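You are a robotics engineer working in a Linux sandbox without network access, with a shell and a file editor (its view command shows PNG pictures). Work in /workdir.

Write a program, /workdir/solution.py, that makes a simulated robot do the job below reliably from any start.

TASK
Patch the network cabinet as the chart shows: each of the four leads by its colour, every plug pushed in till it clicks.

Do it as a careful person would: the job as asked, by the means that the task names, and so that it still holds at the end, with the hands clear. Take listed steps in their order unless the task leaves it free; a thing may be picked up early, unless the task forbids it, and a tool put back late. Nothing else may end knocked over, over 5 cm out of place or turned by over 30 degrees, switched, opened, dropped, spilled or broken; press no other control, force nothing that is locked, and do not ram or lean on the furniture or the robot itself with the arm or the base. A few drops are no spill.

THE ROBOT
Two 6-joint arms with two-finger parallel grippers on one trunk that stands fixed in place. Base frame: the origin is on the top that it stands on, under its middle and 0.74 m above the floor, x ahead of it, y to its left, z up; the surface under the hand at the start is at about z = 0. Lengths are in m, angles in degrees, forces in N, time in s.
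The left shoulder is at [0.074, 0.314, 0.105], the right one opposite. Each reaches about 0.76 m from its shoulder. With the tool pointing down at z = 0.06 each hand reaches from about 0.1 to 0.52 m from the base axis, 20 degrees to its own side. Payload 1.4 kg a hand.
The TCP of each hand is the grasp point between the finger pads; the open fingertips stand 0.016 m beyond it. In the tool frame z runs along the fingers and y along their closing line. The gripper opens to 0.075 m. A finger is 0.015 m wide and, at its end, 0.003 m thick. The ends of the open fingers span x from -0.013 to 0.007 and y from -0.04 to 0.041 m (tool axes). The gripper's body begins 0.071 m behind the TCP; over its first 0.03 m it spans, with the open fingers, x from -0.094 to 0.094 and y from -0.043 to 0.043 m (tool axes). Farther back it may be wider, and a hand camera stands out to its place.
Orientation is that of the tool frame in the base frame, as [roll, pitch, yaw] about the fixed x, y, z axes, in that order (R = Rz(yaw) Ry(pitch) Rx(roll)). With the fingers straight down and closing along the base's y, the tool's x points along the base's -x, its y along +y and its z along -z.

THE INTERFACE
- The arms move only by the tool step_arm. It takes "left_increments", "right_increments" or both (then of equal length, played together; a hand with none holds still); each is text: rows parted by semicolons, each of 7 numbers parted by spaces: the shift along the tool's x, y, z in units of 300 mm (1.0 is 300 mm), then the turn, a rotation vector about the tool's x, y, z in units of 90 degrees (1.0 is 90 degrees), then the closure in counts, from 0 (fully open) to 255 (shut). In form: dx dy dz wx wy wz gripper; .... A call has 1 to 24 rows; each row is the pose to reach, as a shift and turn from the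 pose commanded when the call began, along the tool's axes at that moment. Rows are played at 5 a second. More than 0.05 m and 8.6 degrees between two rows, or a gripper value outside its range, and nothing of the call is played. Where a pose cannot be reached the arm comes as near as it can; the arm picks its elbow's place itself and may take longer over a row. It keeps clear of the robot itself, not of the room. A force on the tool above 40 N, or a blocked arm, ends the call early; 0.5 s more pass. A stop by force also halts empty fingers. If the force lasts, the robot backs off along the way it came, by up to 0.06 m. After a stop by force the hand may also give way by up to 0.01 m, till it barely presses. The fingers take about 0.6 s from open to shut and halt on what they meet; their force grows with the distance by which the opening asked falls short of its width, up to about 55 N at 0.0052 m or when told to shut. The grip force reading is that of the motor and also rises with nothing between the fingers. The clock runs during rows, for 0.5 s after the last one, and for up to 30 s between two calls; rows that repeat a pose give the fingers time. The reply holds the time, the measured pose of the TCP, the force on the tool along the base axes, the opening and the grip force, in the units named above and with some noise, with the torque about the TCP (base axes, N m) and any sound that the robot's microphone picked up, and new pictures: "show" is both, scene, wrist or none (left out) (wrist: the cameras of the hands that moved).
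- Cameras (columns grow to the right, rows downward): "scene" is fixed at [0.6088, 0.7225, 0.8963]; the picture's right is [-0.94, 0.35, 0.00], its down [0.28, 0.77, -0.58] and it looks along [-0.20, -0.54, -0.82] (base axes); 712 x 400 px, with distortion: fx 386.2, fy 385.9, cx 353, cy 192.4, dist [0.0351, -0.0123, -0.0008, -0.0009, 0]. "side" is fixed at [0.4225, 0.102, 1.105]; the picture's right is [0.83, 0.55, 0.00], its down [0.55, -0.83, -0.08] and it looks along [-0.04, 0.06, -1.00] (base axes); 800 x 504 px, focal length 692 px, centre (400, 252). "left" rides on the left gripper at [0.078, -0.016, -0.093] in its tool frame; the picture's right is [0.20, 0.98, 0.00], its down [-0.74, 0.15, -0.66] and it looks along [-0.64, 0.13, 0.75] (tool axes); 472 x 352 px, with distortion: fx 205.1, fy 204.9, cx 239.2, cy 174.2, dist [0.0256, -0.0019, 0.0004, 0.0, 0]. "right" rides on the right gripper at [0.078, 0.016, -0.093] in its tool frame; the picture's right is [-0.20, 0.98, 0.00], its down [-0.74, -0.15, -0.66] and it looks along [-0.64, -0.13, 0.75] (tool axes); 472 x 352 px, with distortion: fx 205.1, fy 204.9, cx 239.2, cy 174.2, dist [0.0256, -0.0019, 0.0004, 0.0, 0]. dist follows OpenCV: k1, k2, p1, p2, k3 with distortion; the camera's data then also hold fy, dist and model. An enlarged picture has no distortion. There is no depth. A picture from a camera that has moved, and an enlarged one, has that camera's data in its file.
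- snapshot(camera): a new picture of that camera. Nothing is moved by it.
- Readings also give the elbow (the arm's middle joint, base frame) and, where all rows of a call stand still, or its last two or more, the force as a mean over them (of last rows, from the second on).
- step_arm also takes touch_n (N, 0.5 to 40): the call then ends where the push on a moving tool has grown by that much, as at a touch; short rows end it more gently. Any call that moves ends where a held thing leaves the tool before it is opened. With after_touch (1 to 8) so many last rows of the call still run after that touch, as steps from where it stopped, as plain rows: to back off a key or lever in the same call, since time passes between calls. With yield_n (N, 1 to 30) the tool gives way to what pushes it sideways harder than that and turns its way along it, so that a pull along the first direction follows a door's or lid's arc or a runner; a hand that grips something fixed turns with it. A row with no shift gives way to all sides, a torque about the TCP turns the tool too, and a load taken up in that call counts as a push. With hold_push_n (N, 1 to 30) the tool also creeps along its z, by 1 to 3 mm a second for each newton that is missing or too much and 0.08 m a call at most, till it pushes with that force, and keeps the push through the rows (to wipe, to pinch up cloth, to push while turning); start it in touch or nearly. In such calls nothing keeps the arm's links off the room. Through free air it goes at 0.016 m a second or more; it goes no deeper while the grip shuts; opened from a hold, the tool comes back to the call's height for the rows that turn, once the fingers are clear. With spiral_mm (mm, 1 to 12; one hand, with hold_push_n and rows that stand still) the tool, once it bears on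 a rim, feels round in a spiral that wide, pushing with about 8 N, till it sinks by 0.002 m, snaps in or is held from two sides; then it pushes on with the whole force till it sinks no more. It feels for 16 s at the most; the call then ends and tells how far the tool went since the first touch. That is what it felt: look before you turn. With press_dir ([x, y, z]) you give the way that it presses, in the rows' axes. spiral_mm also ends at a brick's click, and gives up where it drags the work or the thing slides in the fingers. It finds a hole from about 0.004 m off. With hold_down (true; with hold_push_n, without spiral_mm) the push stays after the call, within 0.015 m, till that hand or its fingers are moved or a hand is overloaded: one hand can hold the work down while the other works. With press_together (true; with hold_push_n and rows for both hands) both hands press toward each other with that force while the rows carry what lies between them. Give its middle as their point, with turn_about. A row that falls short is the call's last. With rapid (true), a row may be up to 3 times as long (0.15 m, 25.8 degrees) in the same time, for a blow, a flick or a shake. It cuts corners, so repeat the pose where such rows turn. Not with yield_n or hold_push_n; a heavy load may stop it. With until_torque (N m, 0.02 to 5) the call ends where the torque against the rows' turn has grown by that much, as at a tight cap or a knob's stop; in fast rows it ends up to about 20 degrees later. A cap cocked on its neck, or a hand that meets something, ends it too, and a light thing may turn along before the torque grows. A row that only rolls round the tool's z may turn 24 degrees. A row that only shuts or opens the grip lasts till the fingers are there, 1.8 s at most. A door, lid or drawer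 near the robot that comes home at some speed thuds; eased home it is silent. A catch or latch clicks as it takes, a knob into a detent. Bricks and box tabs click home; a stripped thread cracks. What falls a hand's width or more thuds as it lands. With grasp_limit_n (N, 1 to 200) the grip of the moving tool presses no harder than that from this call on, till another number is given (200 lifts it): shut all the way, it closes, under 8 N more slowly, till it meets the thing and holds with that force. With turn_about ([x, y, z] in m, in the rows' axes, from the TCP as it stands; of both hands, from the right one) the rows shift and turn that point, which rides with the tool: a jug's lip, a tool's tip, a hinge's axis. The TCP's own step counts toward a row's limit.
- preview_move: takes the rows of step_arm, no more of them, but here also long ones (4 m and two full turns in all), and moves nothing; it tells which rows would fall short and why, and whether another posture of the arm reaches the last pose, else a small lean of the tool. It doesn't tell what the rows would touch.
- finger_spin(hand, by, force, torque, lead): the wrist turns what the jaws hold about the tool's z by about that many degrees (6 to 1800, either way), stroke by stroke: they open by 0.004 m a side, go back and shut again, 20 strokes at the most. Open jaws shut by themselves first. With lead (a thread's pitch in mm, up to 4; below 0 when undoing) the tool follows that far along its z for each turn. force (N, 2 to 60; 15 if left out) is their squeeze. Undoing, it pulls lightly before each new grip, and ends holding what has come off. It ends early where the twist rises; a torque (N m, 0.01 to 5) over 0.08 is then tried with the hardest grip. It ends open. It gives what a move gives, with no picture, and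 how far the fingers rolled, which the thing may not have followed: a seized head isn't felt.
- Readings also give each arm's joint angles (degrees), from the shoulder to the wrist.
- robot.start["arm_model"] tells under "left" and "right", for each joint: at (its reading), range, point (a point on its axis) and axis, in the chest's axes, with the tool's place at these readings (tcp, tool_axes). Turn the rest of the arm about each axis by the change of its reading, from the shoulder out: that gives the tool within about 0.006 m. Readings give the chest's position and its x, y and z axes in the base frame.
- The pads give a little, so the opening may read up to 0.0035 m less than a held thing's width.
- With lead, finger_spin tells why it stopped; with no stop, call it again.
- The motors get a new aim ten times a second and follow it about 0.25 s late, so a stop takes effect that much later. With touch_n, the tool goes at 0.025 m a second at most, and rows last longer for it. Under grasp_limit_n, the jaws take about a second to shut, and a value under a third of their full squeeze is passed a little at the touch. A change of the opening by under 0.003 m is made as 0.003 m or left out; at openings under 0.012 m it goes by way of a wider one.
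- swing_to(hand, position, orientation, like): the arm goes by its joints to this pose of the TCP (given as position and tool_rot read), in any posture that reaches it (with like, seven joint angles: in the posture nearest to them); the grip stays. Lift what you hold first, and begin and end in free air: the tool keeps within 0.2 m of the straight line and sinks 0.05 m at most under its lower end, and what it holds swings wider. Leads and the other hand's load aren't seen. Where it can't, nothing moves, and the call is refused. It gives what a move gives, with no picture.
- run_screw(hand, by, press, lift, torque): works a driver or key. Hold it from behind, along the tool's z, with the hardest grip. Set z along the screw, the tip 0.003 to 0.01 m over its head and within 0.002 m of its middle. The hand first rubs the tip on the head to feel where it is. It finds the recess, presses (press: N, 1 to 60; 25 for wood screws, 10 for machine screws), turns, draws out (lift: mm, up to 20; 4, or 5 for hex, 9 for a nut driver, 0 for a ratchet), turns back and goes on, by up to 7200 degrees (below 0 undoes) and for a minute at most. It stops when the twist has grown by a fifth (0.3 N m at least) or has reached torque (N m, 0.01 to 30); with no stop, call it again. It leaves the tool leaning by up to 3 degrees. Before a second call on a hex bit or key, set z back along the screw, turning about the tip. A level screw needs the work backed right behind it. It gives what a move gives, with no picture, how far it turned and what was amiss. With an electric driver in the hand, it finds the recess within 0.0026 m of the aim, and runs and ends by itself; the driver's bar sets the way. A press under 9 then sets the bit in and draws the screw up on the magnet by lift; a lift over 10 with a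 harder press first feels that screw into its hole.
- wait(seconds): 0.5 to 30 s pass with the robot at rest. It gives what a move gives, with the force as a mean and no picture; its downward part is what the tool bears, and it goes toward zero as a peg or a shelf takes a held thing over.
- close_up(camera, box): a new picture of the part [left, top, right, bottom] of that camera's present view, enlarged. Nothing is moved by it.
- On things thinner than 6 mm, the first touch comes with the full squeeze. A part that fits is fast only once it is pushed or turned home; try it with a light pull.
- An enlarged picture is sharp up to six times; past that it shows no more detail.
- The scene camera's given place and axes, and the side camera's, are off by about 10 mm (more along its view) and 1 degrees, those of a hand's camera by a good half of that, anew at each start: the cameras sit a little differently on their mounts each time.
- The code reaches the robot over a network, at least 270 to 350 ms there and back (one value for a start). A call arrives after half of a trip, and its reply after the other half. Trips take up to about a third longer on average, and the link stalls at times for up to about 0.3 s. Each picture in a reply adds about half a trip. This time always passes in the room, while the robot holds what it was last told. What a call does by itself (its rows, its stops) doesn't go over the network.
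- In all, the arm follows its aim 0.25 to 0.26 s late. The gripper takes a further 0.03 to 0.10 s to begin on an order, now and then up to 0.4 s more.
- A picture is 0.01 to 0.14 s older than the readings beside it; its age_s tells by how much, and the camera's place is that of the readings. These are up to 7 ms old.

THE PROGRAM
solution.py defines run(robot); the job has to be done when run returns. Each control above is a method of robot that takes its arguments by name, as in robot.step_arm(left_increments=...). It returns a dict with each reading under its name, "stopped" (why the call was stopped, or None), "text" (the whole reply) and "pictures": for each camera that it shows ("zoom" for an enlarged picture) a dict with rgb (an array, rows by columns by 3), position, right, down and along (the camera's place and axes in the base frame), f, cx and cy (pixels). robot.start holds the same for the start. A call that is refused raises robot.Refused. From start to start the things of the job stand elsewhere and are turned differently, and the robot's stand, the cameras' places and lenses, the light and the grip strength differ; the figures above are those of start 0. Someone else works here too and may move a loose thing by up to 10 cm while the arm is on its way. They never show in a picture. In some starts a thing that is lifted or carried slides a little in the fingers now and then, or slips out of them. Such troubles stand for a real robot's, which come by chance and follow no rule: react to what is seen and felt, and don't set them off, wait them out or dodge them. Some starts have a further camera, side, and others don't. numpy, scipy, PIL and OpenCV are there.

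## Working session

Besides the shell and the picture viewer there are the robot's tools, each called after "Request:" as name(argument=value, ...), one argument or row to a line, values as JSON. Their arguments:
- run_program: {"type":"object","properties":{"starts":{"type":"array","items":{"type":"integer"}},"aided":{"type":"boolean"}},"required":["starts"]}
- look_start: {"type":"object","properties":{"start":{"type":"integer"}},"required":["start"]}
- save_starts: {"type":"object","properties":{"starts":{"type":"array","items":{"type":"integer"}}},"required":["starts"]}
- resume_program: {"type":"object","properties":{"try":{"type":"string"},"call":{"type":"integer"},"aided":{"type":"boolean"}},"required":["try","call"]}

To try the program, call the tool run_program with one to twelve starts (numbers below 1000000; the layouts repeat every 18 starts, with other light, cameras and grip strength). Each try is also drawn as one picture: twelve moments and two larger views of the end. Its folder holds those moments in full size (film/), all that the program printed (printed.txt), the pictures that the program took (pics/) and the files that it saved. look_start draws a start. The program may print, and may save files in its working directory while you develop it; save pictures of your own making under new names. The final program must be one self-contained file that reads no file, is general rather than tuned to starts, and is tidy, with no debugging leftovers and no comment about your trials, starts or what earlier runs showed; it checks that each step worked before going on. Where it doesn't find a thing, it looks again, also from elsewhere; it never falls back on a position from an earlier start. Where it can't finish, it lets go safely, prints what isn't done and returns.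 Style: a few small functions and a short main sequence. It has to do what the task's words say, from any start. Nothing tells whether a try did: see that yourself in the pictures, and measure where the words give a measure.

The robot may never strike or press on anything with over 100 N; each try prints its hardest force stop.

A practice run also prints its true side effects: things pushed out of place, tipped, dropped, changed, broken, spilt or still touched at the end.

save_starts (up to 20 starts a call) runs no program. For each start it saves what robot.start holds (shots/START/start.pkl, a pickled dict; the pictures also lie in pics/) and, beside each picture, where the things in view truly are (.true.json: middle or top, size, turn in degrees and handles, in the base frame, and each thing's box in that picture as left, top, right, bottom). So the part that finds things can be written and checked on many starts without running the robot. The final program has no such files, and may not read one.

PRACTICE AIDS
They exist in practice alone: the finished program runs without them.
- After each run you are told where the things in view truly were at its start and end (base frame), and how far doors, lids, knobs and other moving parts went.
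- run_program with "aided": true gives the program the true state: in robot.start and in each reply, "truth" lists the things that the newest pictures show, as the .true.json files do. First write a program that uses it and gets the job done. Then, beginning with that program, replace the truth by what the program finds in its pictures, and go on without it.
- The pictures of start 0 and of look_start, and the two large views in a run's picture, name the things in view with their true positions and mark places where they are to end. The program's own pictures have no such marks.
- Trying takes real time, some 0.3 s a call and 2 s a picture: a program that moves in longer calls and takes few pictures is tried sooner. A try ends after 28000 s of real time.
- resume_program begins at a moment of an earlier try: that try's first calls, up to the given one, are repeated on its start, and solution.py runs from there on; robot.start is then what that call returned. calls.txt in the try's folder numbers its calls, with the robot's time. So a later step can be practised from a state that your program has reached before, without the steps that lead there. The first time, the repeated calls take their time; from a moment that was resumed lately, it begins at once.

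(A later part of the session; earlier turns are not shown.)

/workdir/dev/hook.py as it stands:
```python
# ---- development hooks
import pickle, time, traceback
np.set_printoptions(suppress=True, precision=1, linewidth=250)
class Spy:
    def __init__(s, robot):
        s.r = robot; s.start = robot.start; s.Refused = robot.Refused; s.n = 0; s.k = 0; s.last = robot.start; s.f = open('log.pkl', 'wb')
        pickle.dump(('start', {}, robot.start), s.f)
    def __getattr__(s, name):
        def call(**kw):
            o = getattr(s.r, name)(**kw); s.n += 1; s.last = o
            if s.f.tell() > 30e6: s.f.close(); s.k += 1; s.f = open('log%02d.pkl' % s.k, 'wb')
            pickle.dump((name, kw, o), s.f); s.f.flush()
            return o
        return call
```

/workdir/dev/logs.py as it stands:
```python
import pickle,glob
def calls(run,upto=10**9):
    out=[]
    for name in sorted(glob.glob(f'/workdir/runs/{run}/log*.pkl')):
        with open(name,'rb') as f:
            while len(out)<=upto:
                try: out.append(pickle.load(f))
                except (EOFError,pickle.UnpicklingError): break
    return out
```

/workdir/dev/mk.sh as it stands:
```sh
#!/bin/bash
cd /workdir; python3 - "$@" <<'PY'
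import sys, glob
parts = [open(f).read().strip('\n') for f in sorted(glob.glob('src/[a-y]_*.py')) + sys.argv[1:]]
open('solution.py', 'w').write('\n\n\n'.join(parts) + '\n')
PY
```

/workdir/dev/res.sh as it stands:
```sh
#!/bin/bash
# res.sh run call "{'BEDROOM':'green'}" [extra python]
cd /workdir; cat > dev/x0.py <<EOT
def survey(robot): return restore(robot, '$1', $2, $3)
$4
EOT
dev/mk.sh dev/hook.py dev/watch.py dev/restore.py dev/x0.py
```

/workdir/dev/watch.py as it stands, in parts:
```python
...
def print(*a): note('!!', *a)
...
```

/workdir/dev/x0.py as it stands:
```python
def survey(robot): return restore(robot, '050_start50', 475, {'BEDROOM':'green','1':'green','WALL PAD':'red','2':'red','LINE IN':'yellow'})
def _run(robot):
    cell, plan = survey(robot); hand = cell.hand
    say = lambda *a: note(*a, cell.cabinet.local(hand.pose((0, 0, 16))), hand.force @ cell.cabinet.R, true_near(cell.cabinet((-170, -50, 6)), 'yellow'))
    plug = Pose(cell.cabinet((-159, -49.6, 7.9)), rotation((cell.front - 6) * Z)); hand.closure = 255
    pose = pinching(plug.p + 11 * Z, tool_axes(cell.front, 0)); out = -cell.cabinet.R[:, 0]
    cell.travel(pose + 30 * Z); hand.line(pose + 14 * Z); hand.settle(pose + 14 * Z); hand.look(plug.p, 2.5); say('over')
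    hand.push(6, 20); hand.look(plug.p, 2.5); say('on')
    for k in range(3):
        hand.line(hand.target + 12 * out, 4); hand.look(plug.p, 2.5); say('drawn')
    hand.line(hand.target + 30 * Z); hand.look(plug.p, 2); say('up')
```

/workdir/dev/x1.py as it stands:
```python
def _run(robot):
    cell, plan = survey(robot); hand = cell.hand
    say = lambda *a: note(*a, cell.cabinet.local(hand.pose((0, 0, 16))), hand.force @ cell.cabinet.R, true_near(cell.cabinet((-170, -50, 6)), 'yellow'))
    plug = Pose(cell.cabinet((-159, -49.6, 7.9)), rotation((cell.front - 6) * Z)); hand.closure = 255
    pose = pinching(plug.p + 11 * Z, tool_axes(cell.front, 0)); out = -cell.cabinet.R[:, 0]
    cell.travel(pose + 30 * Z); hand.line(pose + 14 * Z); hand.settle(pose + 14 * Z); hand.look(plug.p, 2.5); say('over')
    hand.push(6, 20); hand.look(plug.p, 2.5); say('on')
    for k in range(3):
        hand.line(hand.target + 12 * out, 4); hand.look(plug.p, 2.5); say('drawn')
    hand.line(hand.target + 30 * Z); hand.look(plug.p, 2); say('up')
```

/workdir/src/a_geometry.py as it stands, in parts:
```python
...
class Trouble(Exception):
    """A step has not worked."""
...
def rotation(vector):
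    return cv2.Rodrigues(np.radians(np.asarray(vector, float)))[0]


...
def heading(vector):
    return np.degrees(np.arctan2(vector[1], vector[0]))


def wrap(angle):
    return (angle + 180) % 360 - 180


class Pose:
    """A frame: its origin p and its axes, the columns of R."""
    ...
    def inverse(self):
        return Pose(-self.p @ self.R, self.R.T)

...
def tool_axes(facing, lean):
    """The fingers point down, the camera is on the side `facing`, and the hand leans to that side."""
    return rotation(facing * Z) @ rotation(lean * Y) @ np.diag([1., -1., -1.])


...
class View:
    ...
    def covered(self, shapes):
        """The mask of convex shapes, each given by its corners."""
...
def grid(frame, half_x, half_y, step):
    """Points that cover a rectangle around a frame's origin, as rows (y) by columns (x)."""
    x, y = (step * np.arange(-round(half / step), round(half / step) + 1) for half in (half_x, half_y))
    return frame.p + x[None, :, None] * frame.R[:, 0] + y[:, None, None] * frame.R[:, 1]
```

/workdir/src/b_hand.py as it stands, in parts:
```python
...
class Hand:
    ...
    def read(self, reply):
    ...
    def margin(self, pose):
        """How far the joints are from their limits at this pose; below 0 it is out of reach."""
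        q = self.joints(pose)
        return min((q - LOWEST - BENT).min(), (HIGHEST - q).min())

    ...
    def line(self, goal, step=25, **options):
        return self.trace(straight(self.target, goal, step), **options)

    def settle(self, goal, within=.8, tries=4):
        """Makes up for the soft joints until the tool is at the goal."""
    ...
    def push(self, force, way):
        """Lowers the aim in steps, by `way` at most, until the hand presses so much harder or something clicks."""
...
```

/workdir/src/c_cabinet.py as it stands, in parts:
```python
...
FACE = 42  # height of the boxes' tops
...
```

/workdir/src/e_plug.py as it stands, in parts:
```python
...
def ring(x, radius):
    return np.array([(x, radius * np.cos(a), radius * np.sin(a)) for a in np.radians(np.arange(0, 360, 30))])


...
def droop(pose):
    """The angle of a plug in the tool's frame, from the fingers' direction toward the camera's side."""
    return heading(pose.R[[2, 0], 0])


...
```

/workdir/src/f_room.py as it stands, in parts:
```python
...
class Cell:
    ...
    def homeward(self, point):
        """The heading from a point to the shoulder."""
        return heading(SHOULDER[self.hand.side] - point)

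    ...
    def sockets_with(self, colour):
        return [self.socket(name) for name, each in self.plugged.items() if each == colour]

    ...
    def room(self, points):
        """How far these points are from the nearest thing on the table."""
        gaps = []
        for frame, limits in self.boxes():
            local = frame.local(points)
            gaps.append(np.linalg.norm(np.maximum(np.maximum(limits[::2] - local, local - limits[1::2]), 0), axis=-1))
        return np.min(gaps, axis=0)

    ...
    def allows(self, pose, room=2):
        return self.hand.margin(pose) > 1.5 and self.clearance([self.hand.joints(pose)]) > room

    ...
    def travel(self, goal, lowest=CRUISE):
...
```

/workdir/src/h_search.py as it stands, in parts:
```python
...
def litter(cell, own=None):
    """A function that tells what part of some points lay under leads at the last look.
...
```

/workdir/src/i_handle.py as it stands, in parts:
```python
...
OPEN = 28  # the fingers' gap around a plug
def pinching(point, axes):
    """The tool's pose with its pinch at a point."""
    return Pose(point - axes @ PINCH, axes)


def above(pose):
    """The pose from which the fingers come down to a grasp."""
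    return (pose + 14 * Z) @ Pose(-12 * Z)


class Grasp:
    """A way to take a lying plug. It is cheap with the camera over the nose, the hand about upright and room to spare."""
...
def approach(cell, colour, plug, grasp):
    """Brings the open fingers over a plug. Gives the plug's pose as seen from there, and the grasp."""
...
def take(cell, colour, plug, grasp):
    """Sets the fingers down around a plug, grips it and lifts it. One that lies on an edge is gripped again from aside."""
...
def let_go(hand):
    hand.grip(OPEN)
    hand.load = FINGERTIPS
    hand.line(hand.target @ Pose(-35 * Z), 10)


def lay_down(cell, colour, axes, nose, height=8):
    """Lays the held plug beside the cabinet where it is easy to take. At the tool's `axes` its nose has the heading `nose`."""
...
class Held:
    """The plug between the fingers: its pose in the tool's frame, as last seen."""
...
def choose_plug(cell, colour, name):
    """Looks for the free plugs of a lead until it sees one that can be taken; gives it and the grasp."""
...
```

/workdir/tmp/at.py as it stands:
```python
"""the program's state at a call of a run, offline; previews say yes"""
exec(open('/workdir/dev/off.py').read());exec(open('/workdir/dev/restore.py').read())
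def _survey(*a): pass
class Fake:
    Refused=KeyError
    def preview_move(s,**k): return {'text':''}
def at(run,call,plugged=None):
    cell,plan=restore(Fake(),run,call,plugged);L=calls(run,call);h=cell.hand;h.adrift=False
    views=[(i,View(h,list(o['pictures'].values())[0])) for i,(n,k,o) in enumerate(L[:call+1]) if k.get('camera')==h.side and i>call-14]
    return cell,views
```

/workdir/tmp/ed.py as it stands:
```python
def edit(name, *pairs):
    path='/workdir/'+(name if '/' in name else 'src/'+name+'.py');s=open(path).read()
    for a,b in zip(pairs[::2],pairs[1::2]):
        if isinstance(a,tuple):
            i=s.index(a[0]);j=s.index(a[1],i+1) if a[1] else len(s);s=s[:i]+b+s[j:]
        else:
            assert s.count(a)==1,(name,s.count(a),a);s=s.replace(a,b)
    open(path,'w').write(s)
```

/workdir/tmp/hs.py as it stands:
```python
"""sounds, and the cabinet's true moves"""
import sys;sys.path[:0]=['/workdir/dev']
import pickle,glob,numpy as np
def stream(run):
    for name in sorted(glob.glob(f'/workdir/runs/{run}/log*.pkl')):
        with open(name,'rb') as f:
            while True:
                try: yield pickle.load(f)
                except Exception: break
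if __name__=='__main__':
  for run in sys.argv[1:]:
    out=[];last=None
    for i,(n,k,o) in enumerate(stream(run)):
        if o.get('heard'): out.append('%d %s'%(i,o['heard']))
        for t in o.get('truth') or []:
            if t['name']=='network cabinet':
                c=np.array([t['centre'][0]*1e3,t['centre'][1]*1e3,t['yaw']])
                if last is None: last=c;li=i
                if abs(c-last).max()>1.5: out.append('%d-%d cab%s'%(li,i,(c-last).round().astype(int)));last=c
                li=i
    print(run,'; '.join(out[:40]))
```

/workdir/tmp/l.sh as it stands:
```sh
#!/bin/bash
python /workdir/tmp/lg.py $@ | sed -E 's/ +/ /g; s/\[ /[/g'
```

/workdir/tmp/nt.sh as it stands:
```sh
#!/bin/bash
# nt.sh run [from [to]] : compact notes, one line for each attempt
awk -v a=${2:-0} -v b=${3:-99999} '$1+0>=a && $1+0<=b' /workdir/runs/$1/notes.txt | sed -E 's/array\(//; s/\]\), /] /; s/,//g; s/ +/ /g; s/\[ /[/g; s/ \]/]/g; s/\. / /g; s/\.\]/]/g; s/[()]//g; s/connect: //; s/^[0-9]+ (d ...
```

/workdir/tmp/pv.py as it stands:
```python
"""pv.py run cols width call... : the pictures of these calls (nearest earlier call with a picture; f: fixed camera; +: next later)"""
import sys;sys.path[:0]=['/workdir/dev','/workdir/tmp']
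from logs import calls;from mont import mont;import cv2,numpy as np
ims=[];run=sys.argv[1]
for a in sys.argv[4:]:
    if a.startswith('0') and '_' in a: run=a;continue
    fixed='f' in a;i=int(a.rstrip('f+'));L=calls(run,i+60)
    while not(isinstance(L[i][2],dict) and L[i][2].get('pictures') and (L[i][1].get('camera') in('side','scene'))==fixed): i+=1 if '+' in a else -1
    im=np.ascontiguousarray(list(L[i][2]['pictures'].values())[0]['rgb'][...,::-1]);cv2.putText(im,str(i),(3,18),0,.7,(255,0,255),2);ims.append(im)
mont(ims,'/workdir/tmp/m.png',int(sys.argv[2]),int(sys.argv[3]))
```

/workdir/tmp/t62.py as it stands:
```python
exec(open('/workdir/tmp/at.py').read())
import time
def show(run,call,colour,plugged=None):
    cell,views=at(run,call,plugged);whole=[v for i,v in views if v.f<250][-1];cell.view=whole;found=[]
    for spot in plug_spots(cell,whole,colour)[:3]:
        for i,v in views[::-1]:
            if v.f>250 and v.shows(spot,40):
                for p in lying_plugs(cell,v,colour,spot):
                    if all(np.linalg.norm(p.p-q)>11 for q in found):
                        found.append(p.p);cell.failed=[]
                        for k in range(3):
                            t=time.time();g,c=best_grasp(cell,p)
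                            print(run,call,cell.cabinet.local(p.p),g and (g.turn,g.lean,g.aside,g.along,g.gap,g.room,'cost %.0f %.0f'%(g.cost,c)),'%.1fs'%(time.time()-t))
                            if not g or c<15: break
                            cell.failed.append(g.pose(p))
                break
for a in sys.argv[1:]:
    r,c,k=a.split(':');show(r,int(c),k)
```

View /workdir/tmp/m.png

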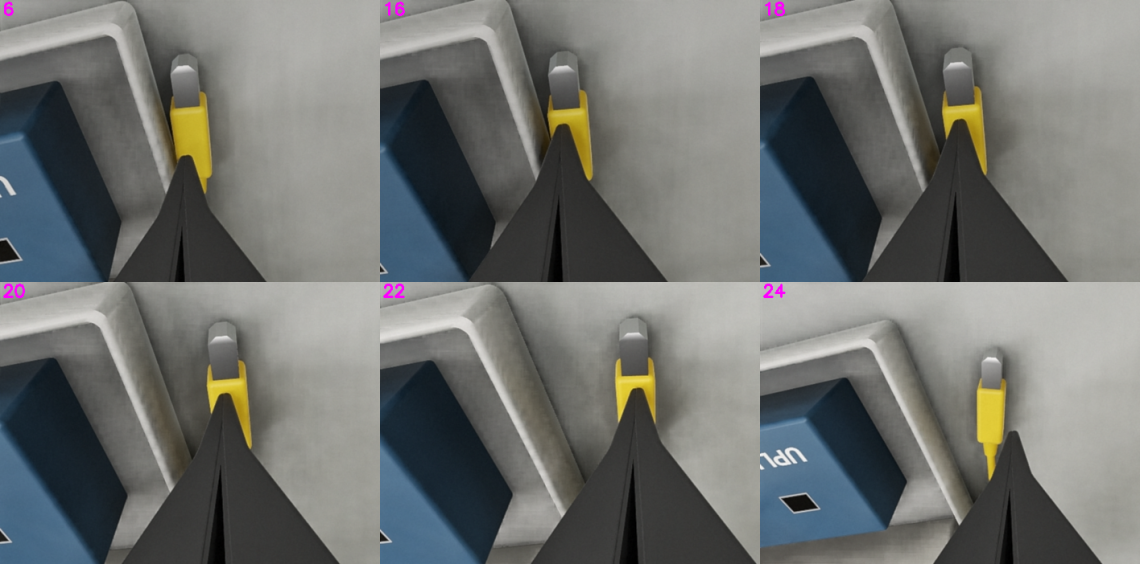

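```bash
cd /workdir && cat > tmp/e63.py <<'EOF'
import sys;sys.path[:0]=['/workdir/tmp']
from ed import edit
edit('i_handle',
'''HOLDS = ((-6, OPEN, 0), (-6, 21, 4), (8, OPEN, 4), (8, 21, 8), (20, 20, 16), (-27, 21, 12), (-27, 14, 18),
         (-31, 9, 30))  # place along the plug, gap and cost
''','''class Slide(Grasp):
    """In place of a grasp, the shut fingers press on a plug that lies by a wall and draw it clear."""

    def pose(self, plug):
        return super().pose(plug) + 11 * Z

    def fits(self, cell, pose):
        return pose.p[2] < FACE and cell.way_out(pose.p) is not None and super().fits(cell, pose)

    def carry_out(self, cell, plug):
        hand, pose = cell.hand, self.pose(plug)
        cell.failed.append(pose)
        cell.travel(above(pose), 0)
        lower_to(hand, pose, 6, 14 + plug.p[2])
        hand.line(hand.target + 42 * cell.way_out(pose.p), 4)
        let_go(hand)


HOLDS = ((-6, OPEN, 0), (-6, 21, 4), (8, OPEN, 4), (8, 21, 8), (20, 20, 16), (-27, 21, 12), (-27, 14, 18))  # place along the plug, gap, cost
''',
'''CABLE_GRASPS = ''','''GRASPS += [Slide(*each) for each in product((0, 180), (0,), (0, -20, 20), (0, -10, 10), ((0, 0, 8),), (3, .5))]
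CABLE_GRASPS = ''',
'range(self.gap, 0, -5)','range(self.gap, -1, -5)',
'''def grip_at(hand, pose):
    hand.line(pose + 14 * Z)
    hand.settle(pose + 14 * Z, 1.2, 3)
    hand.push(12, 19)
''','''def lower_to(hand, pose, force, way):
    hand.line(pose + 14 * Z)
    if hand.force[2] > 12:
        raise Trouble('the fingers have met something above the plug')
    hand.settle(pose + 14 * Z, 1.2, 3)
    hand.push(force, way)


def grip_at(hand, pose):
    lower_to(hand, pose, 12, 19)
''',
('''    for _ in range(4):
        plug, grasp = approach''',"    raise Trouble('the plug keeps"),
'''    for _ in range(4):
        plug, grasp = approach(cell, colour, *choose_plug(cell, colour, name))
        if isinstance(grasp, Slide):
            grasp.carry_out(cell, plug)
            continue
        take(cell, colour, plug, grasp)
        if not grasp.awkward:
            return Held(cell, colour, droop(grasp.pose(plug).inverse() @ plug))
        lay_down(cell, colour, grasp.pose(plug).R, heading(plug.R[:, 0]) + (grasp.turn + 90) % 180 - 90)
''')
edit('f_room','''    def clearance(self, path):''','''    def way_out(self, point):
        """The direction on the table that leads straight away from a thing close to this point, or None."""
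        point = point * (1, 1, 0)
        way = AROUND[self.room(point + 40 * AROUND).argmax()]
        rooms = self.room(point + np.outer((0, 20, 40), way))
        return way if rooms[0] < 18 and np.diff(rooms).min() > 16 else None

    def clearance(self, path):''')
edit('a_geometry','''X, Y, Z = np.eye(3)
''','''X, Y, Z = np.eye(3)
AROUND = np.array([(np.cos(angle), np.sin(angle), 0) for angle in np.radians(range(0, 360, 30))])
''')
edit('e_plug','return np.array([(x, radius * np.cos(a), radius * np.sin(a)) for a in np.radians(np.arange(0, 360, 30))])','return x * X + radius * np.roll(AROUND, 1, axis=1)')
edit('j_plug_in','(*np.roll(ring(0, 7), -1, axis=1), 0 * Z)','(*7 * AROUND, 0 * Z)')
edit('h_search','point + ring(0, 26)[None] @ view.pose.R[:, [2, 0, 1]].T','point + 26 * AROUND[None] @ view.pose.R.T')
EOF
python3 tmp/e63.py && dev/mk.sh && python3 tmp/lint.py; python3 tmp/t62.py 050_start50:490:yellow 050_start50:485:yellow 050_start50:480:yellow 050_start49:279:red 050_start41:137:green;  dev/res.sh 050_start50 475 "{'BEDROOM':'green','1':'green','WALL PAD':'red','2':'red','LINE IN':'yellow'}" "W['cap']=3; ORDER=('green','red','yellow')"
```

```text
undefined set() unused {'run'}
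050_start50 490 [-159.   -49.6    7.9] (0, 0, 10, 0, 0, 3, 'cost 53 53') 0.6s
050_start50 490 [-159.   -49.6    7.9] (0, 20, 0, 0, 0, 3, 'cost 63 74') 1.1s
050_start50 490 [-159.   -49.6    7.9] (0, 0, 10, 0, 0, 3, 'cost 53 94') 2.0s
050_start50 485 [-161.   -49.3    4.8] (0, 0, 0, 0, 0, 3, 'cost 43 43') 0.6s
050_start50 485 [-161.   -49.3    4.8] (0, 0, 0, 0, 0, 3, 'cost 43 73') 1.5s
050_start50 485 [-161.   -49.3    4.8] (0, 20, 0, 0, 0, 3, 'cost 63 90') 2.3s
050_start49 279 [165.4  31.   16.8] (0, 0, 0, 0, 0, 3, 'cost 43 43') 0.5s
050_start49 279 [165.4  31.   16.8] (180, -20, 0, 0, 0, 3, 'cost 53 53') 0.9s
050_start49 279 [165.4  31.   16.8] (180, -10, 0, 20, 20, 3, 'cost 56 56') 1.2s
050_start41 137 [-174.    24.7   11. ] (166, 0, 0, 8, 28, 3, 'cost 45 45') 0.6s
050_start41 137 [-174.    24.7   11. ] (0, 6, 8, -6, 21, 0.5, 'cost 43 45') 0.8s
050_start41 137 [-174.    24.7   11. ] (152, 0, 0, -6, 28, 3, 'cost 46 49') 1.0s
```

Request:
resume_program(
  try="050_start50",
  call=475,
  aided=true,
)

```text
start 50: the program ran to its end; ended at 843 s after 246 calls; force stops 0; side effects: none; picture: runs/057_start50/film.png
truly, at the start (base frame, m): yellow lead middle [0.233, 0.081, 0.003]; yellow plug middle [0.127, 0.048, 0.006], turned -61.0 degrees; yellow plug middle [0.149, 0.01, 0.006], turned -61.0 degrees; green lead middle [0.216, 0.271, 0.003]; green plug middle [0.132, 0.199, 0.006], turned -38.0 degrees; green plug middle [0.167, 0.172, 0.006], turned -38.0 degrees; red lead middle [0.524, -0.25, 0.003]; red plug middle [0.47, -0.345, 0.006], turned -18.0 degrees; red plug middle [0.512, -0.359, 0.006], turned -18.0 degrees; black lead middle [0.521, -0.344, 0.006]; black plug middle [0.426, -0.399, 0.006], turned -37.0 degrees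; black plug middle [0.461, -0.426, 0.006], turned -37.0 degrees; network cabinet middle [0.349, -0.112, 0.021], turned -71.0 degrees; patch chart middle [0.642, 0.043, 0.133], turned -53.0 degrees
truly, at the end (base frame, m): yellow lead middle [0.383, 0.053, 0.043]; yellow plug middle [0.355, 0.009, 0.056], turned -71.0 degrees; yellow plug middle [0.262, 0.033, 0.007], turned -80.0 degrees; green lead middle [0.364, -0.046, 0.142]; green plug middle [0.3, -0.092, 0.056], turned -71.0 degrees; green plug middle [0.385, -0.079, 0.055], turned -71.0 degrees; red lead middle [0.393, -0.126, 0.087]; red plug middle [0.4, -0.121, 0.055], turned -70.0 degrees; red plug middle [0.318, -0.144, 0.055], turned 107.0 degrees; black lead middle [0.437, -0.174, 0.041]; black plug middle [0.383, -0.196, 0.013], turned 28.0 degrees; black plug middle [0.479, -0.302, 0.008], turned 6.0 degrees; network cabinet middle [0.349, -0.112, 0.021], turned -71.0 degrees
```

```bash
cd /workdir && V=1 tmp/nt.sh 057_start50; dev/res.sh 050_start50 206 "{'BEDROOM':'green','1':'green'}" "W['cap']=8; ORDER=('green','red','black')"
```

```text
0 survey right ; 
0 yellow UPLINK; 14 grasp [-159 -50 8] az -6 cost 43 0 0 0 0 0 | true [-161 -52 7] 90 10; 62 grasp [-162 -47 8] az -7 cost 63 0 20 0 0 0 | true [-163 -50 7] 90 20; 106 grasp [-163 -45 8] az -8 cost 93 0 0 17 20 20 | true [-165 -50 7] 90 14; 131 laid [-200 -120 0]; 159 grasp [-165 -33 7] az -8 cost 53 0 0 10 0 0 | true [-166 -37 7] 90 -8; 176 !! the plug keeps lying awkwardly; 
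185 inspect 5; 
185 yellow UPLINK; 237 SHIFTED; 237 !! no free plug lay so that it could be taken; 
246 inspect 5; 
246 yellow UPLINK; 246 CRASH File "solution.py" line 1586 in attempted;  step*arguments;  ~~~~^^^^^^^^^^^^;  File "solution.py" line 1721 in connect;  notecolour name; W['n'] = W.get'n' 0 + 1; assert W['n'] < W.get'cap' 15;  ^^^^^^^^^^^^^^^^^^^^^^^^^; AssertionError; ; 
```

Request:
resume_program(
  try="050_start50",
  call=206,
  aided=true,
)

```text
start 50: the program ran to its end; ended at 736 s after 431 calls; force stops 0; side effects: none; picture: runs/058_start50/film.png
truly, at the start (base frame, m): yellow lead middle [0.233, 0.081, 0.003]; yellow plug middle [0.127, 0.048, 0.006], turned -61.0 degrees; yellow plug middle [0.149, 0.01, 0.006], turned -61.0 degrees; green lead middle [0.216, 0.271, 0.003]; green plug middle [0.132, 0.199, 0.006], turned -38.0 degrees; green plug middle [0.167, 0.172, 0.006], turned -38.0 degrees; red lead middle [0.524, -0.25, 0.003]; red plug middle [0.47, -0.345, 0.006], turned -18.0 degrees; red plug middle [0.512, -0.359, 0.006], turned -18.0 degrees; black lead middle [0.521, -0.344, 0.006]; black plug middle [0.426, -0.399, 0.006], turned -37.0 degrees; black plug middle [0.461, -0.426, 0.006], turned -37.0 degrees; network cabinet middle [0.349, -0.112, 0.021], turned -71.0 degrees; patch chart middle [0.642, 0.043, 0.133], turned -53.0 degrees
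truly, at the end (base frame, m): yellow lead middle [0.234, 0.078, 0.003]; yellow plug middle [0.128, 0.048, 0.006], turned -61.0 degrees; yellow plug middle [0.149, 0.01, 0.006], turned -61.0 degrees; green lead middle [0.352, -0.055, 0.154]; green plug middle [0.3, -0.091, 0.056], turned -71.0 degrees; green plug middle [0.385, -0.079, 0.055], turned -70.0 degrees; red lead middle [0.332, -0.101, 0.137]; red plug middle [0.318, -0.144, 0.055], turned -72.0 degrees; red plug middle [0.4, -0.122, 0.055], turned -71.0 degrees; black lead middle [0.42, -0.187, 0.087]; black plug middle [0.424, -0.192, 0.057], turned -70.0 degrees; black plug middle [0.339, -0.206, 0.057], turned 19.0 degrees; network cabinet middle [0.349, -0.112, 0.021], turned -71.0 degrees
```

```bash
cd /workdir && tmp/nt.sh 058_start50; dev/res.sh 050_start49 682 "{'BEDROOM':'green','1':'green','WALL PAD':'red','2':'red','LINE IN':'yellow'}" "W['cap']=8
_s=survey
def survey(robot):
    cell, plan = _s(robot); withdraw(cell); return cell, plan"
```

```text
0 survey right ; 
0 red WALL PAD; 35 grasp [287 73 6] az 53 cost 5 14 0 0 -6 28; 50 held 92|0+90; 52 pivot 90 0 50 -4; 61 held 20|-4+24; mouth [1.3 -1.4 0.7] lean 20; dab [0.2 -0.5 -12.8]; press [-0 0 -12] SNAP; 
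90 red 2; 103 grasp [193 70 6] az 58 cost 10 0 6 0 -6 21; 118 held 87 R|6+83; 120 pivot 90 0 50 -4; 129 held 18 R|-4+23; mouth [0.7 -0.3 0.2] lean 18; dab [1.1 0 -6.9]; press [0 -0 -12] SNAP; 
157 black DC OUT; 189 grasp [231 27 5] az 60 cost 11 28 0 0 -6 28; 204 held 90|-0+87; 206 pivot 90 0 50 -4; 218 held 22|-4+27; mouth [-2.1 -1.2 -1.2] lean 22; dab [-1.2 1.2 -1]; dab [0.6 -0.1 -5]; press [0 0 -8] SNAP; 
255 black POWER; 280 grasp [201 79 13] az 60 cost 5 14 0 0 -6 28; 308 !! the plug does not sit well in the fingers; 324 laid [240 -0 0]; 
329 inspect 5; 
329 black POWER; 360 grasp [215 -6 11] az -18 cost 11 -28 0 0 -6 28; 377 held 90|-0+81; 379 pivot 70 0 50 8; 390 held 38|8+30; mouth [-1.2 -0.3 -1.6] lean 39; dab [-0.7 -0.8 -0.6]; dab [1.1 0.5 -4.2]; press [1 0 -7] SNAP; 
431 inspect 6; 431 !! All four leads are patched.; 
```

Request:
resume_program(
  try="050_start49",
  call=682,
  aided=true,
)

```text
start 49: the program ran to its end; ended at 1173 s after 276 calls; force stops 0; side effects: none; picture: runs/059_start49/film.png
truly, at the start (base frame, m): yellow lead middle [0.411, 0.289, 0.005]; yellow plug middle [0.32, 0.359, 0.006], turned -116.0 degrees; yellow plug middle [0.307, 0.312, 0.006], turned -121.0 degrees; green lead middle [0.404, 0.336, 0.003]; green plug middle [0.403, 0.444, 0.006], turned -164.0 degrees; green plug middle [0.36, 0.438, 0.006], turned -170.0 degrees; red lead middle [0.123, -0.012, 0.003]; red plug middle [0.085, 0.091, 0.006], turned -148.0 degrees; red plug middle [0.048, 0.068, 0.006], turned -148.0 degrees; black lead middle [0.194, -0.198, 0.003]; black plug middle [0.122, -0.117, 0.006], turned -127.0 degrees; black plug middle [0.096, -0.152, 0.006], turned -127.0 degrees; network cabinet middle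 [0.308, 0.108, 0.021], turned -135.0 degrees; patch chart middle [0.577, 0.011, 0.133], turned -136.0 degrees
truly, at the end (base frame, m): yellow lead middle [0.427, 0.212, 0.078]; yellow plug middle [0.344, 0.201, 0.055], turned -135.0 degrees; yellow plug middle [0.419, 0.156, 0.055], turned 45.0 degrees; green lead middle [0.382, 0.117, 0.076]; green plug middle [0.305, 0.162, 0.055], turned -134.0 degrees; green plug middle [0.354, 0.091, 0.055], turned -133.0 degrees; red lead middle [0.303, 0.088, 0.151]; red plug middle [0.322, 0.059, 0.055], turned -134.0 degrees; red plug middle [0.266, 0.123, 0.055], turned 43.0 degrees; black lead middle [0.261, 0.036, 0.153]; black plug middle [0.269, 0.006, 0.057], turned -135.0 degrees; black plug middle [0.22, 0.076, 0.057], turned -45.0 degrees; network cabinet middle [0.308, 0.109, 0.021], turned -135.0 degrees; patch chart middle [0.577, 0.011, 0.133], turned -136.0 degrees
```

```bash
cd /workdir && tmp/nt.sh 059_start49; python3 tmp/hs.py 058_start50 059_start49; tmp/l.sh 059_start49 0 12 p
```

```text
0 survey left ; 
5 yellow UPLINK; 30 grasp [-181 -29 7] az 21 cost 11 -28 0 0 -6 28; 45 held 93|-0+90; 47 pivot -80 0 50 8; 56 held 27|8+20; mouth [-1.1 -1 -1.8] lean 27; dab [0 1.1 -7.3]; press [0 1 -13] SNAP; 
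85 black DC OUT; 130 grasp [292 29 5] az 7 cost 11 28 0 0 -6 28; 146 held 95|-0+90; 148 pivot 90 0 50 -4; 160 held 19|-4+26; mouth [-0.2 -1 -0.6] lean 19; dab [-0.7 1 -5.8]; press [-1 2 -8] SNAP; 
189 black POWER; 214 grasp [271 69 5] az 61 cost 11 28 0 0 -6 28; 229 held 95|-0+90; 232 pivot 70 0 50 8; 244 held 23|8+16; mouth [-2 -0.2 -2] lean 23; dab [-0 0.3 -5.1]; press [0 1 -8] SNAP; 
276 inspect 8; 276 !! All four leads are patched.; 
058_start50 87 snap; 154 snap; 252 snap; 423 snap
059_start49 82 snap; 186 snap; 268 snap
1 grasp=200 [-108 45 57] is [-108 45 57] F [0 -1 0] 28.1 
2 [-97 44 90] is [-96 43 87] F [0 -2 -3] 28.1 
5 [-92 49 89] is [-90 48 88] F [-2 4 1] 28.1 
8 [-120 -161 226] is [-121 -160 226] F [0 1 1] 28.1 
[2 -15 90 84 91 0]
```

```bash
cd /workdir && tmp/l.sh 057_start50 14 36; tmp/l.sh 057_start50 120 135; python3 tmp/pv.py 057_start50 4 400 13 36+ 60 61 104 158 184 185
```

```text
16 [-159 -50 45] is [-160 -50 44] F [2 -3 -1] 0.0 
17 [-159 -50 34] is [-160 -50 35] F [0 1 1] 0.0 
18 [-158 -50 32] is [-159 -51 32] F [2 -3 -1] 0.0 
19 [-159 -49 33] is [-160 -50 32] F [1 -2 -1] 0.0 
21 [-159 -49 30] is [-159 -51 30] F [0 0 1] 0.0 
22 [-159 -49 28] is [-159 -50 30] F [1 -1 1] 0.0 
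23 [-159 -49 26] is [-159 -50 28] F [0 0 1] 0.0 
24 [-159 -49 24] is [-159 -51 25] F [-1 1 0] 0.0 
25 [-159 -49 22] is [-159 -51 24] F [1 0 1] 0.0 
26 [-159 -49 20] is [-159 -51 21] F [-2 2 1] 0.0 
27 [-159 -49 18] is [-159 -51 19] F [1 0 1] 0.0 
28 [-159 -49 16] is [-160 -51 18] F [0 0 1] 0.0 
29 [-159 -49 14] is [-160 -50 16] F [-2 4 5] 0.0 
30 [-200 -58 14] is [-200 -57 14] F [4 -3 0] 0.0 
31 grasp=200 [-200 -58 14] is [-200 -56 14] F [0 -1 -2] 28.0 
32 [-200 -58 49] is [-201 -58 48] F [-2 2 -1] 28.0 
35 [-38 -156 226] is [-38 -154 225] F [-2 1 2] 28.0 
[51 -16 90 85 88 -1]
122 [-200 -120 28] is [-201 -121 29] F [-1 1 0] 10.8 
124 [-200 -120 24] is [-200 -121 26] F [2 -2 0] 10.8 
125 [-200 -120 21] is [-199 -121 23] F [-2 2 2] 10.8 
126 [-200 -120 17] is [-200 -120 20] F [0 0 1] 10.8 
127 [-200 -120 14] is [-200 -120 17] F [-1 0 0] 10.8 
128 [-200 -120 10] is [-200 -120 13] F [0 1 1] 10.8 
129 [-200 -120 8] is [-199 -121 11] F [0 0 1] 10.8 
130 grasp=200 [-200 -120 8] is [-199 -120 9] F [-1 2 1] 27.8 
131 [-212 -117 41] is [-211 -116 41] F [5 -3 -1] 27.8 
[70 42 65 87 97 61]
```

View /workdir/tmp/m.png

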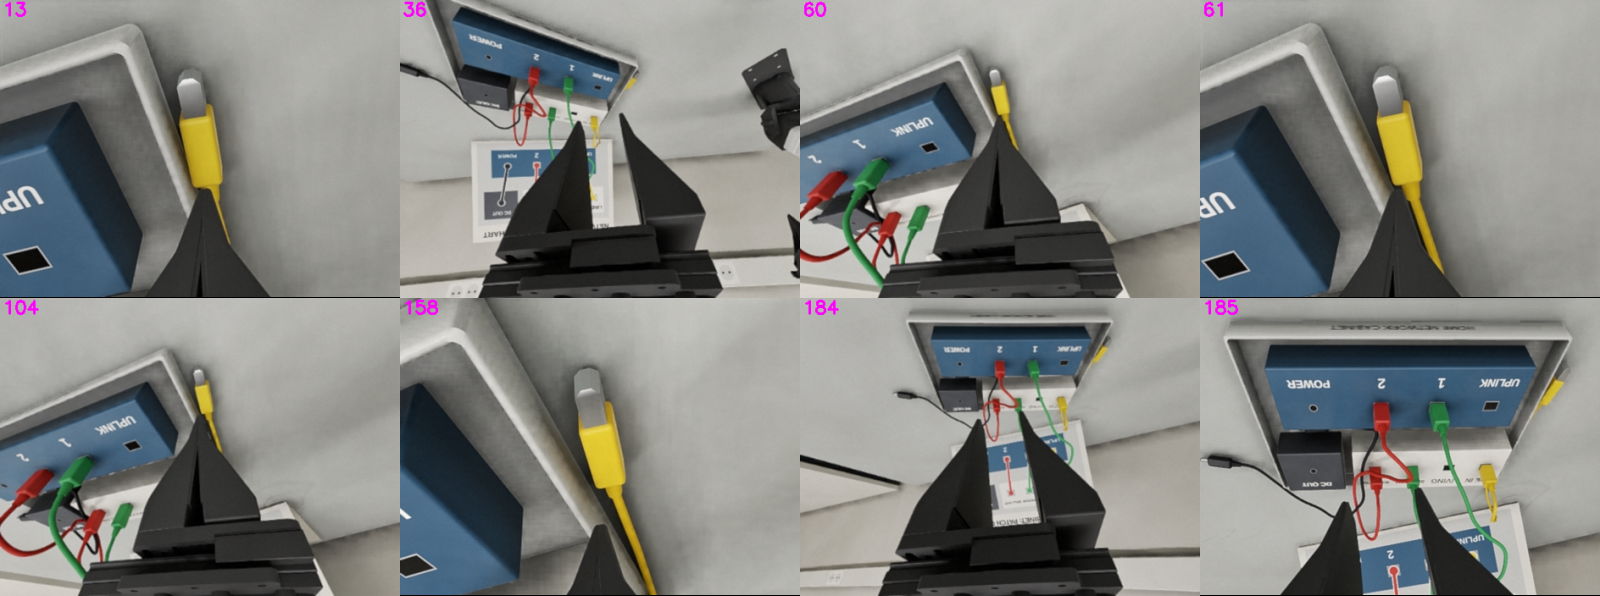

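```bash
cd /workdir && cat > tmp/t63.py <<'EOF'
exec(open('/workdir/tmp/at.py').read())
cell,views=at('050_start50',490,{'LINE IN':'yellow'});hand=cell.hand;cell.view=[v for i,v in views if v.f<250][-1]
plug=Pose(cell.cabinet((-163,-45,8)),rotation((cell.front-8)*Z));axes=Grasp(0,0,0,17,(20,20,0),3).pose(plug).R;nose=cell.front-8;cov=litter(cell)
for u,v in product((-200,-220,-240),(-120,-90,-60,-30,0)):
    p=cell.cabinet((u,v,6));print(u,v,'%.0f %.0f'%(cell.room(p),600*cov(grid(Pose(p),36,36,3))),[(t,int(hand.margin(pinching(p+35*Z,tool_axes(nose+t,0)))),int(hand.margin(pinching(p,rotation(t*Z)@axes)))) for t in (0,15,30,45)])
EOF
python3 tmp/t63.py
```

```text
-200 -120 56 0 [(0, 22, 8), (15, 21, 11), (30, 21, 15), (45, 20, 20)]
-200 -90 50 2 [(0, 20, 5), (15, 19, 8), (30, 18, 13), (45, 18, 18)]
-200 -60 50 27 [(0, 17, 1), (15, 16, 5), (30, 15, 10), (45, 14, 16)]
-200 -30 50 8 [(0, 13, -4), (15, 12, 0), (30, 11, 6), (45, 10, 13)]
-200 0 50 6 [(0, 8, -18), (15, 6, -18), (30, 5, 0), (45, 4, 9)]
-220 -120 74 0 [(0, 21, 5), (15, 20, 8), (30, 19, 11), (45, 18, 17)]
-220 -90 70 0 [(0, 18, 2), (15, 17, 5), (30, 16, 9), (45, 15, 15)]
-220 -60 70 0 [(0, 15, -3), (15, 13, 0), (30, 12, 6), (45, 12, 12)]
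-220 -30 70 0 [(0, 11, -14), (15, 9, -7), (30, 7, 0), (45, 7, 9)]
-220 0 70 0 [(0, 4, -18), (15, 1, -18), (30, 0, -18), (45, -1, 2)]
-240 -120 93 0 [(0, 19, 2), (15, 18, 4), (30, 17, 8), (45, 16, 13)]
-240 -90 90 0 [(0, 16, -2), (15, 15, 0), (30, 13, 5), (45, 13, 11)]
-240 -60 90 0 [(0, 12, -10), (15, 11, -6), (30, 9, 0), (45, 8, 8)]
-240 -30 90 0 [(0, 7, -18), (15, 5, -18), (30, 3, -18), (45, 2, 2)]
-240 0 90 0 [(0, -1, -18), (15, -15, -18), (30, -18, -18), (45, -18, -18)]
```

```bash
cd /workdir && cat > tmp/e64.py <<'EOF'
import sys;sys.path[:0]=['/workdir/tmp']
from ed import edit
edit('i_handle',
'lower_to(hand, pose, 6, 14 + plug.p[2])','lower_to(hand, pose, 11, 17 + plug.p[2])',
'and cell.room(place) > 54','and cell.room(place) > 45',
('''        cost = (np.linalg.norm(place - last)''','''    for goal, again in islice'''),
'''        cost = (np.linalg.norm(place - last) + 600 * covered(grid(Pose(place), 36, 36, 3)) + 2.5 * max(60 - cell.room(place), 0)
                + sum(3 * max(np.linalg.norm(place - each) - 200, 0) for each in cell.sockets_with(colour)))
        for turn in range(-180, 180, 15):
            if abs(wrap(nose + turn - cell.homeward(place))) < 70:
                goal, again = pinching(place + (height - 6) * Z, rotation(turn * Z) @ axes), pinching(place, tool_axes(nose + turn, 0))
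                options.append((cost + abs(turn) / 2 + 6 * max(16 - hand.margin(again + 35 * Z), 0), goal, again))
    goals = ((goal, again) for _, goal, again in sorted(options, key=lambda option: option[0])
             if cell.allows(again, 15) and cell.allows(goal, -5) and cell.allows(goal + 25 * Z))
''')
EOF
python3 tmp/e64.py && dev/mk.sh && python3 tmp/lint.py; dev/res.sh 050_start50 475 "{'BEDROOM':'green','1':'green','WALL PAD':'red','2':'red','LINE IN':'yellow'}" "W['cap']=3; ORDER=('green','red','yellow')"
```

```text
undefined set() unused {'run'}
```

Request:
resume_program(
  try="050_start50",
  call=475,
  aided=true,
)

```text
start 50: the program ran to its end; ended at 769 s after 177 calls; force stops 0; side effects: none; picture: runs/060_start50/film.png
truly, at the start (base frame, m): yellow lead middle [0.233, 0.081, 0.003]; yellow plug middle [0.127, 0.048, 0.006], turned -61.0 degrees; yellow plug middle [0.149, 0.01, 0.006], turned -61.0 degrees; green lead middle [0.216, 0.271, 0.003]; green plug middle [0.132, 0.199, 0.006], turned -38.0 degrees; green plug middle [0.167, 0.172, 0.006], turned -38.0 degrees; red lead middle [0.524, -0.25, 0.003]; red plug middle [0.47, -0.345, 0.006], turned -18.0 degrees; red plug middle [0.512, -0.359, 0.006], turned -18.0 degrees; black lead middle [0.521, -0.344, 0.006]; black plug middle [0.426, -0.399, 0.006], turned -37.0 degrees; black plug middle [0.461, -0.426, 0.006], turned -37.0 degrees; network cabinet middle [0.349, -0.112, 0.021], turned -71.0 degrees; patch chart middle [0.642, 0.043, 0.133], turned -53.0 degrees
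truly, at the end (base frame, m): yellow lead middle [0.336, 0.017, 0.071]; yellow plug middle [0.355, 0.008, 0.056], turned -71.0 degrees; yellow plug middle [0.282, -0.04, 0.055], turned 109.0 degrees; green lead middle [0.368, -0.039, 0.132]; green plug middle [0.3, -0.091, 0.056], turned -71.0 degrees; green plug middle [0.385, -0.079, 0.055], turned -71.0 degrees; red lead middle [0.393, -0.126, 0.087]; red plug middle [0.4, -0.121, 0.055], turned -70.0 degrees; red plug middle [0.318, -0.144, 0.055], turned 107.0 degrees; black lead middle [0.437, -0.174, 0.041]; black plug middle [0.383, -0.196, 0.013], turned 28.0 degrees; black plug middle [0.479, -0.302, 0.008], turned 6.0 degrees; network cabinet middle [0.349, -0.112, 0.021], turned -71.0 degrees
```

```bash
cd /workdir && V=1 tmp/nt.sh 060_start50
```

```text
0 survey right ; 
0 yellow UPLINK; 26 grasp [-159 -49 8] az -6 cost 53 0 0 10 0 0 | true [-161 -52 7] 90 10; 72 grasp [-161 -47 8] az -8 cost 63 0 20 0 0 0 | true [-165 -51 7] 90 20; 114 grasp [-188 -42 8] az -20 cost 11 -28 0 0 -6 28 | true [-190 -45 7] 90 3; 130 held [3.6 0.1 9.6] 91 R | 0+90 err [4 3 -2]; 132 pivot -80 0 50 8; 140 held [-6.4 0.8 13.2] 26 R | 8+20 err [2 0 1]; mouth [-0.9 -1 -0] lean 26; dab [1 0.4 -8.6]; press [1 0 -12] SNAP; 
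177 inspect 6; 177 !! All four leads are patched.; 
```

```bash
cd /workdir && tmp/l.sh 060_start50 40 48; tmp/l.sh 060_start50 86 95; tmp/l.sh 056_start50 12 24; python3 - <<'EOF'
import sys;sys.path[:0]=['/workdir/dev']
from logs import calls
for run,a,b in(('060_start50',40,52),):
    for i,(n,k,o) in enumerate(calls(run,b)[:b]):
        if i>=a: print(i,n,[(t['centre'],t['yaw']) for t in o.get('truth') or [] if t['name']=='yellow plug' and t['centre'][2]<.03])
EOF
```

```text
40 [-200 -56 9] is [-199 -54 9] F [4 -4 0] 0.0 
41 grasp=200 [-200 -56 9] is [-200 -55 9] F [4 -4 -1] 28.0 
42 [-206 -56 44] is [-206 -54 44] F [4 -4 -2] 28.0 
45 [-38 -156 225] is [-38 -153 224] F [-2 1 2] 28.0 
[51 -16 91 85 88 -1]
86 [-161 -45 12] is [-161 -47 17] F [-1 1 14] 0.0 
87 [-202 -54 12] is [-178 -50 18] F [8 0 11] 0.0 
88 grasp=200 [-202 -54 12] is [-199 -53 13] F [1 0 2] 28.0 
89 [-204 -66 45] is [-204 -66 42] F [0 2 -2] 28.0 
92 [-38 -156 227] is [-38 -152 227] F [-1 1 2] 28.0 
[51 -16 90 86 88 -1]
12 [-159 -50 19] is [-158 -51 21] F [-2 1 2] 0.0 
13 [-159 -50 17] is [-159 -51 19] F [1 0 1] 0.0 
14 [-159 -50 15] is [-158 -52 17] F [-1 1 2] 0.0 
15 [-159 -50 13] is [-159 -52 16] F [-1 3 8] 0.0 
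17 [-171 -50 13] is [-165 -53 16] F [4 -2 3] 0.0 
19 [-183 -50 13] is [-174 -54 16] F [5 -3 4] 0.0 
21 [-195 -50 13] is [-186 -55 16] F [3 -2 4] 0.0 
23 [-195 -50 43] is [-194 -50 43] F [-3 2 -1] 0.0 
[59 37 71 73 88 41]
40 step_arm [([0.25, 0.025, 0.007], -51.0)]
41 step_arm [([0.25, 0.025, 0.007], -51.0)]
42 step_arm [([0.25, 0.025, 0.007], -51.0)]
43 preview_move [([0.25, 0.025, 0.007], -51.0)]
44 preview_move [([0.25, 0.025, 0.007], -51.0)]
45 step_arm [([0.25, 0.025, 0.007], -51.0)]
46 snapshot [([0.25, 0.025, 0.007], -51.0)]
47 close_up [([0.25, 0.025, 0.007], -51.0)]
48 preview_move [([0.25, 0.025, 0.007], -51.0)]
49 preview_move [([0.25, 0.025, 0.007], -51.0)]
50 step_arm [([0.25, 0.025, 0.007], -51.0)]
51 snapshot [([0.25, 0.025, 0.007], -51.0)]
```

```bash
cd /workdir && tmp/l.sh 060_start50 26 40
```

```text
28 [-161 -49 45] is [-162 -49 46] F [4 -3 -2] 0.0 
29 [-159 -49 33] is [-159 -51 34] F [-3 3 1] 0.0 
30 [-158 -48 33] is [-159 -49 33] F [-2 1 1] 0.0 
32 [-158 -48 30] is [-158 -49 30] F [-2 2 1] 0.0 
33 [-158 -48 27] is [-159 -49 28] F [-1 1 1] 0.0 
34 [-158 -48 23] is [-159 -50 24] F [-1 1 1] 0.0 
35 [-158 -48 20] is [-158 -50 21] F [0 -1 1] 0.0 
36 [-158 -48 16] is [-159 -49 18] F [0 -1 2] 0.0 
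37 [-158 -48 13] is [-159 -49 16] F [-3 4 8] 0.0 
38 [-158 -48 11] is [-159 -49 16] F [-1 0 6] 0.0 
39 [-158 -48 9] is [-159 -49 15] F [-3 4 13] 0.0 
40 [-200 -56 9] is [-199 -54 9] F [4 -4 0] 0.0 
[62 45 66 77 95 50]
```

```bash
cd /workdir && cp -r src bak/src_061 && echo "W['cap']=22" > dev/x1.py && dev/mk.sh dev/hook.py dev/watch.py dev/x1.py
```

```text
(no output)
```

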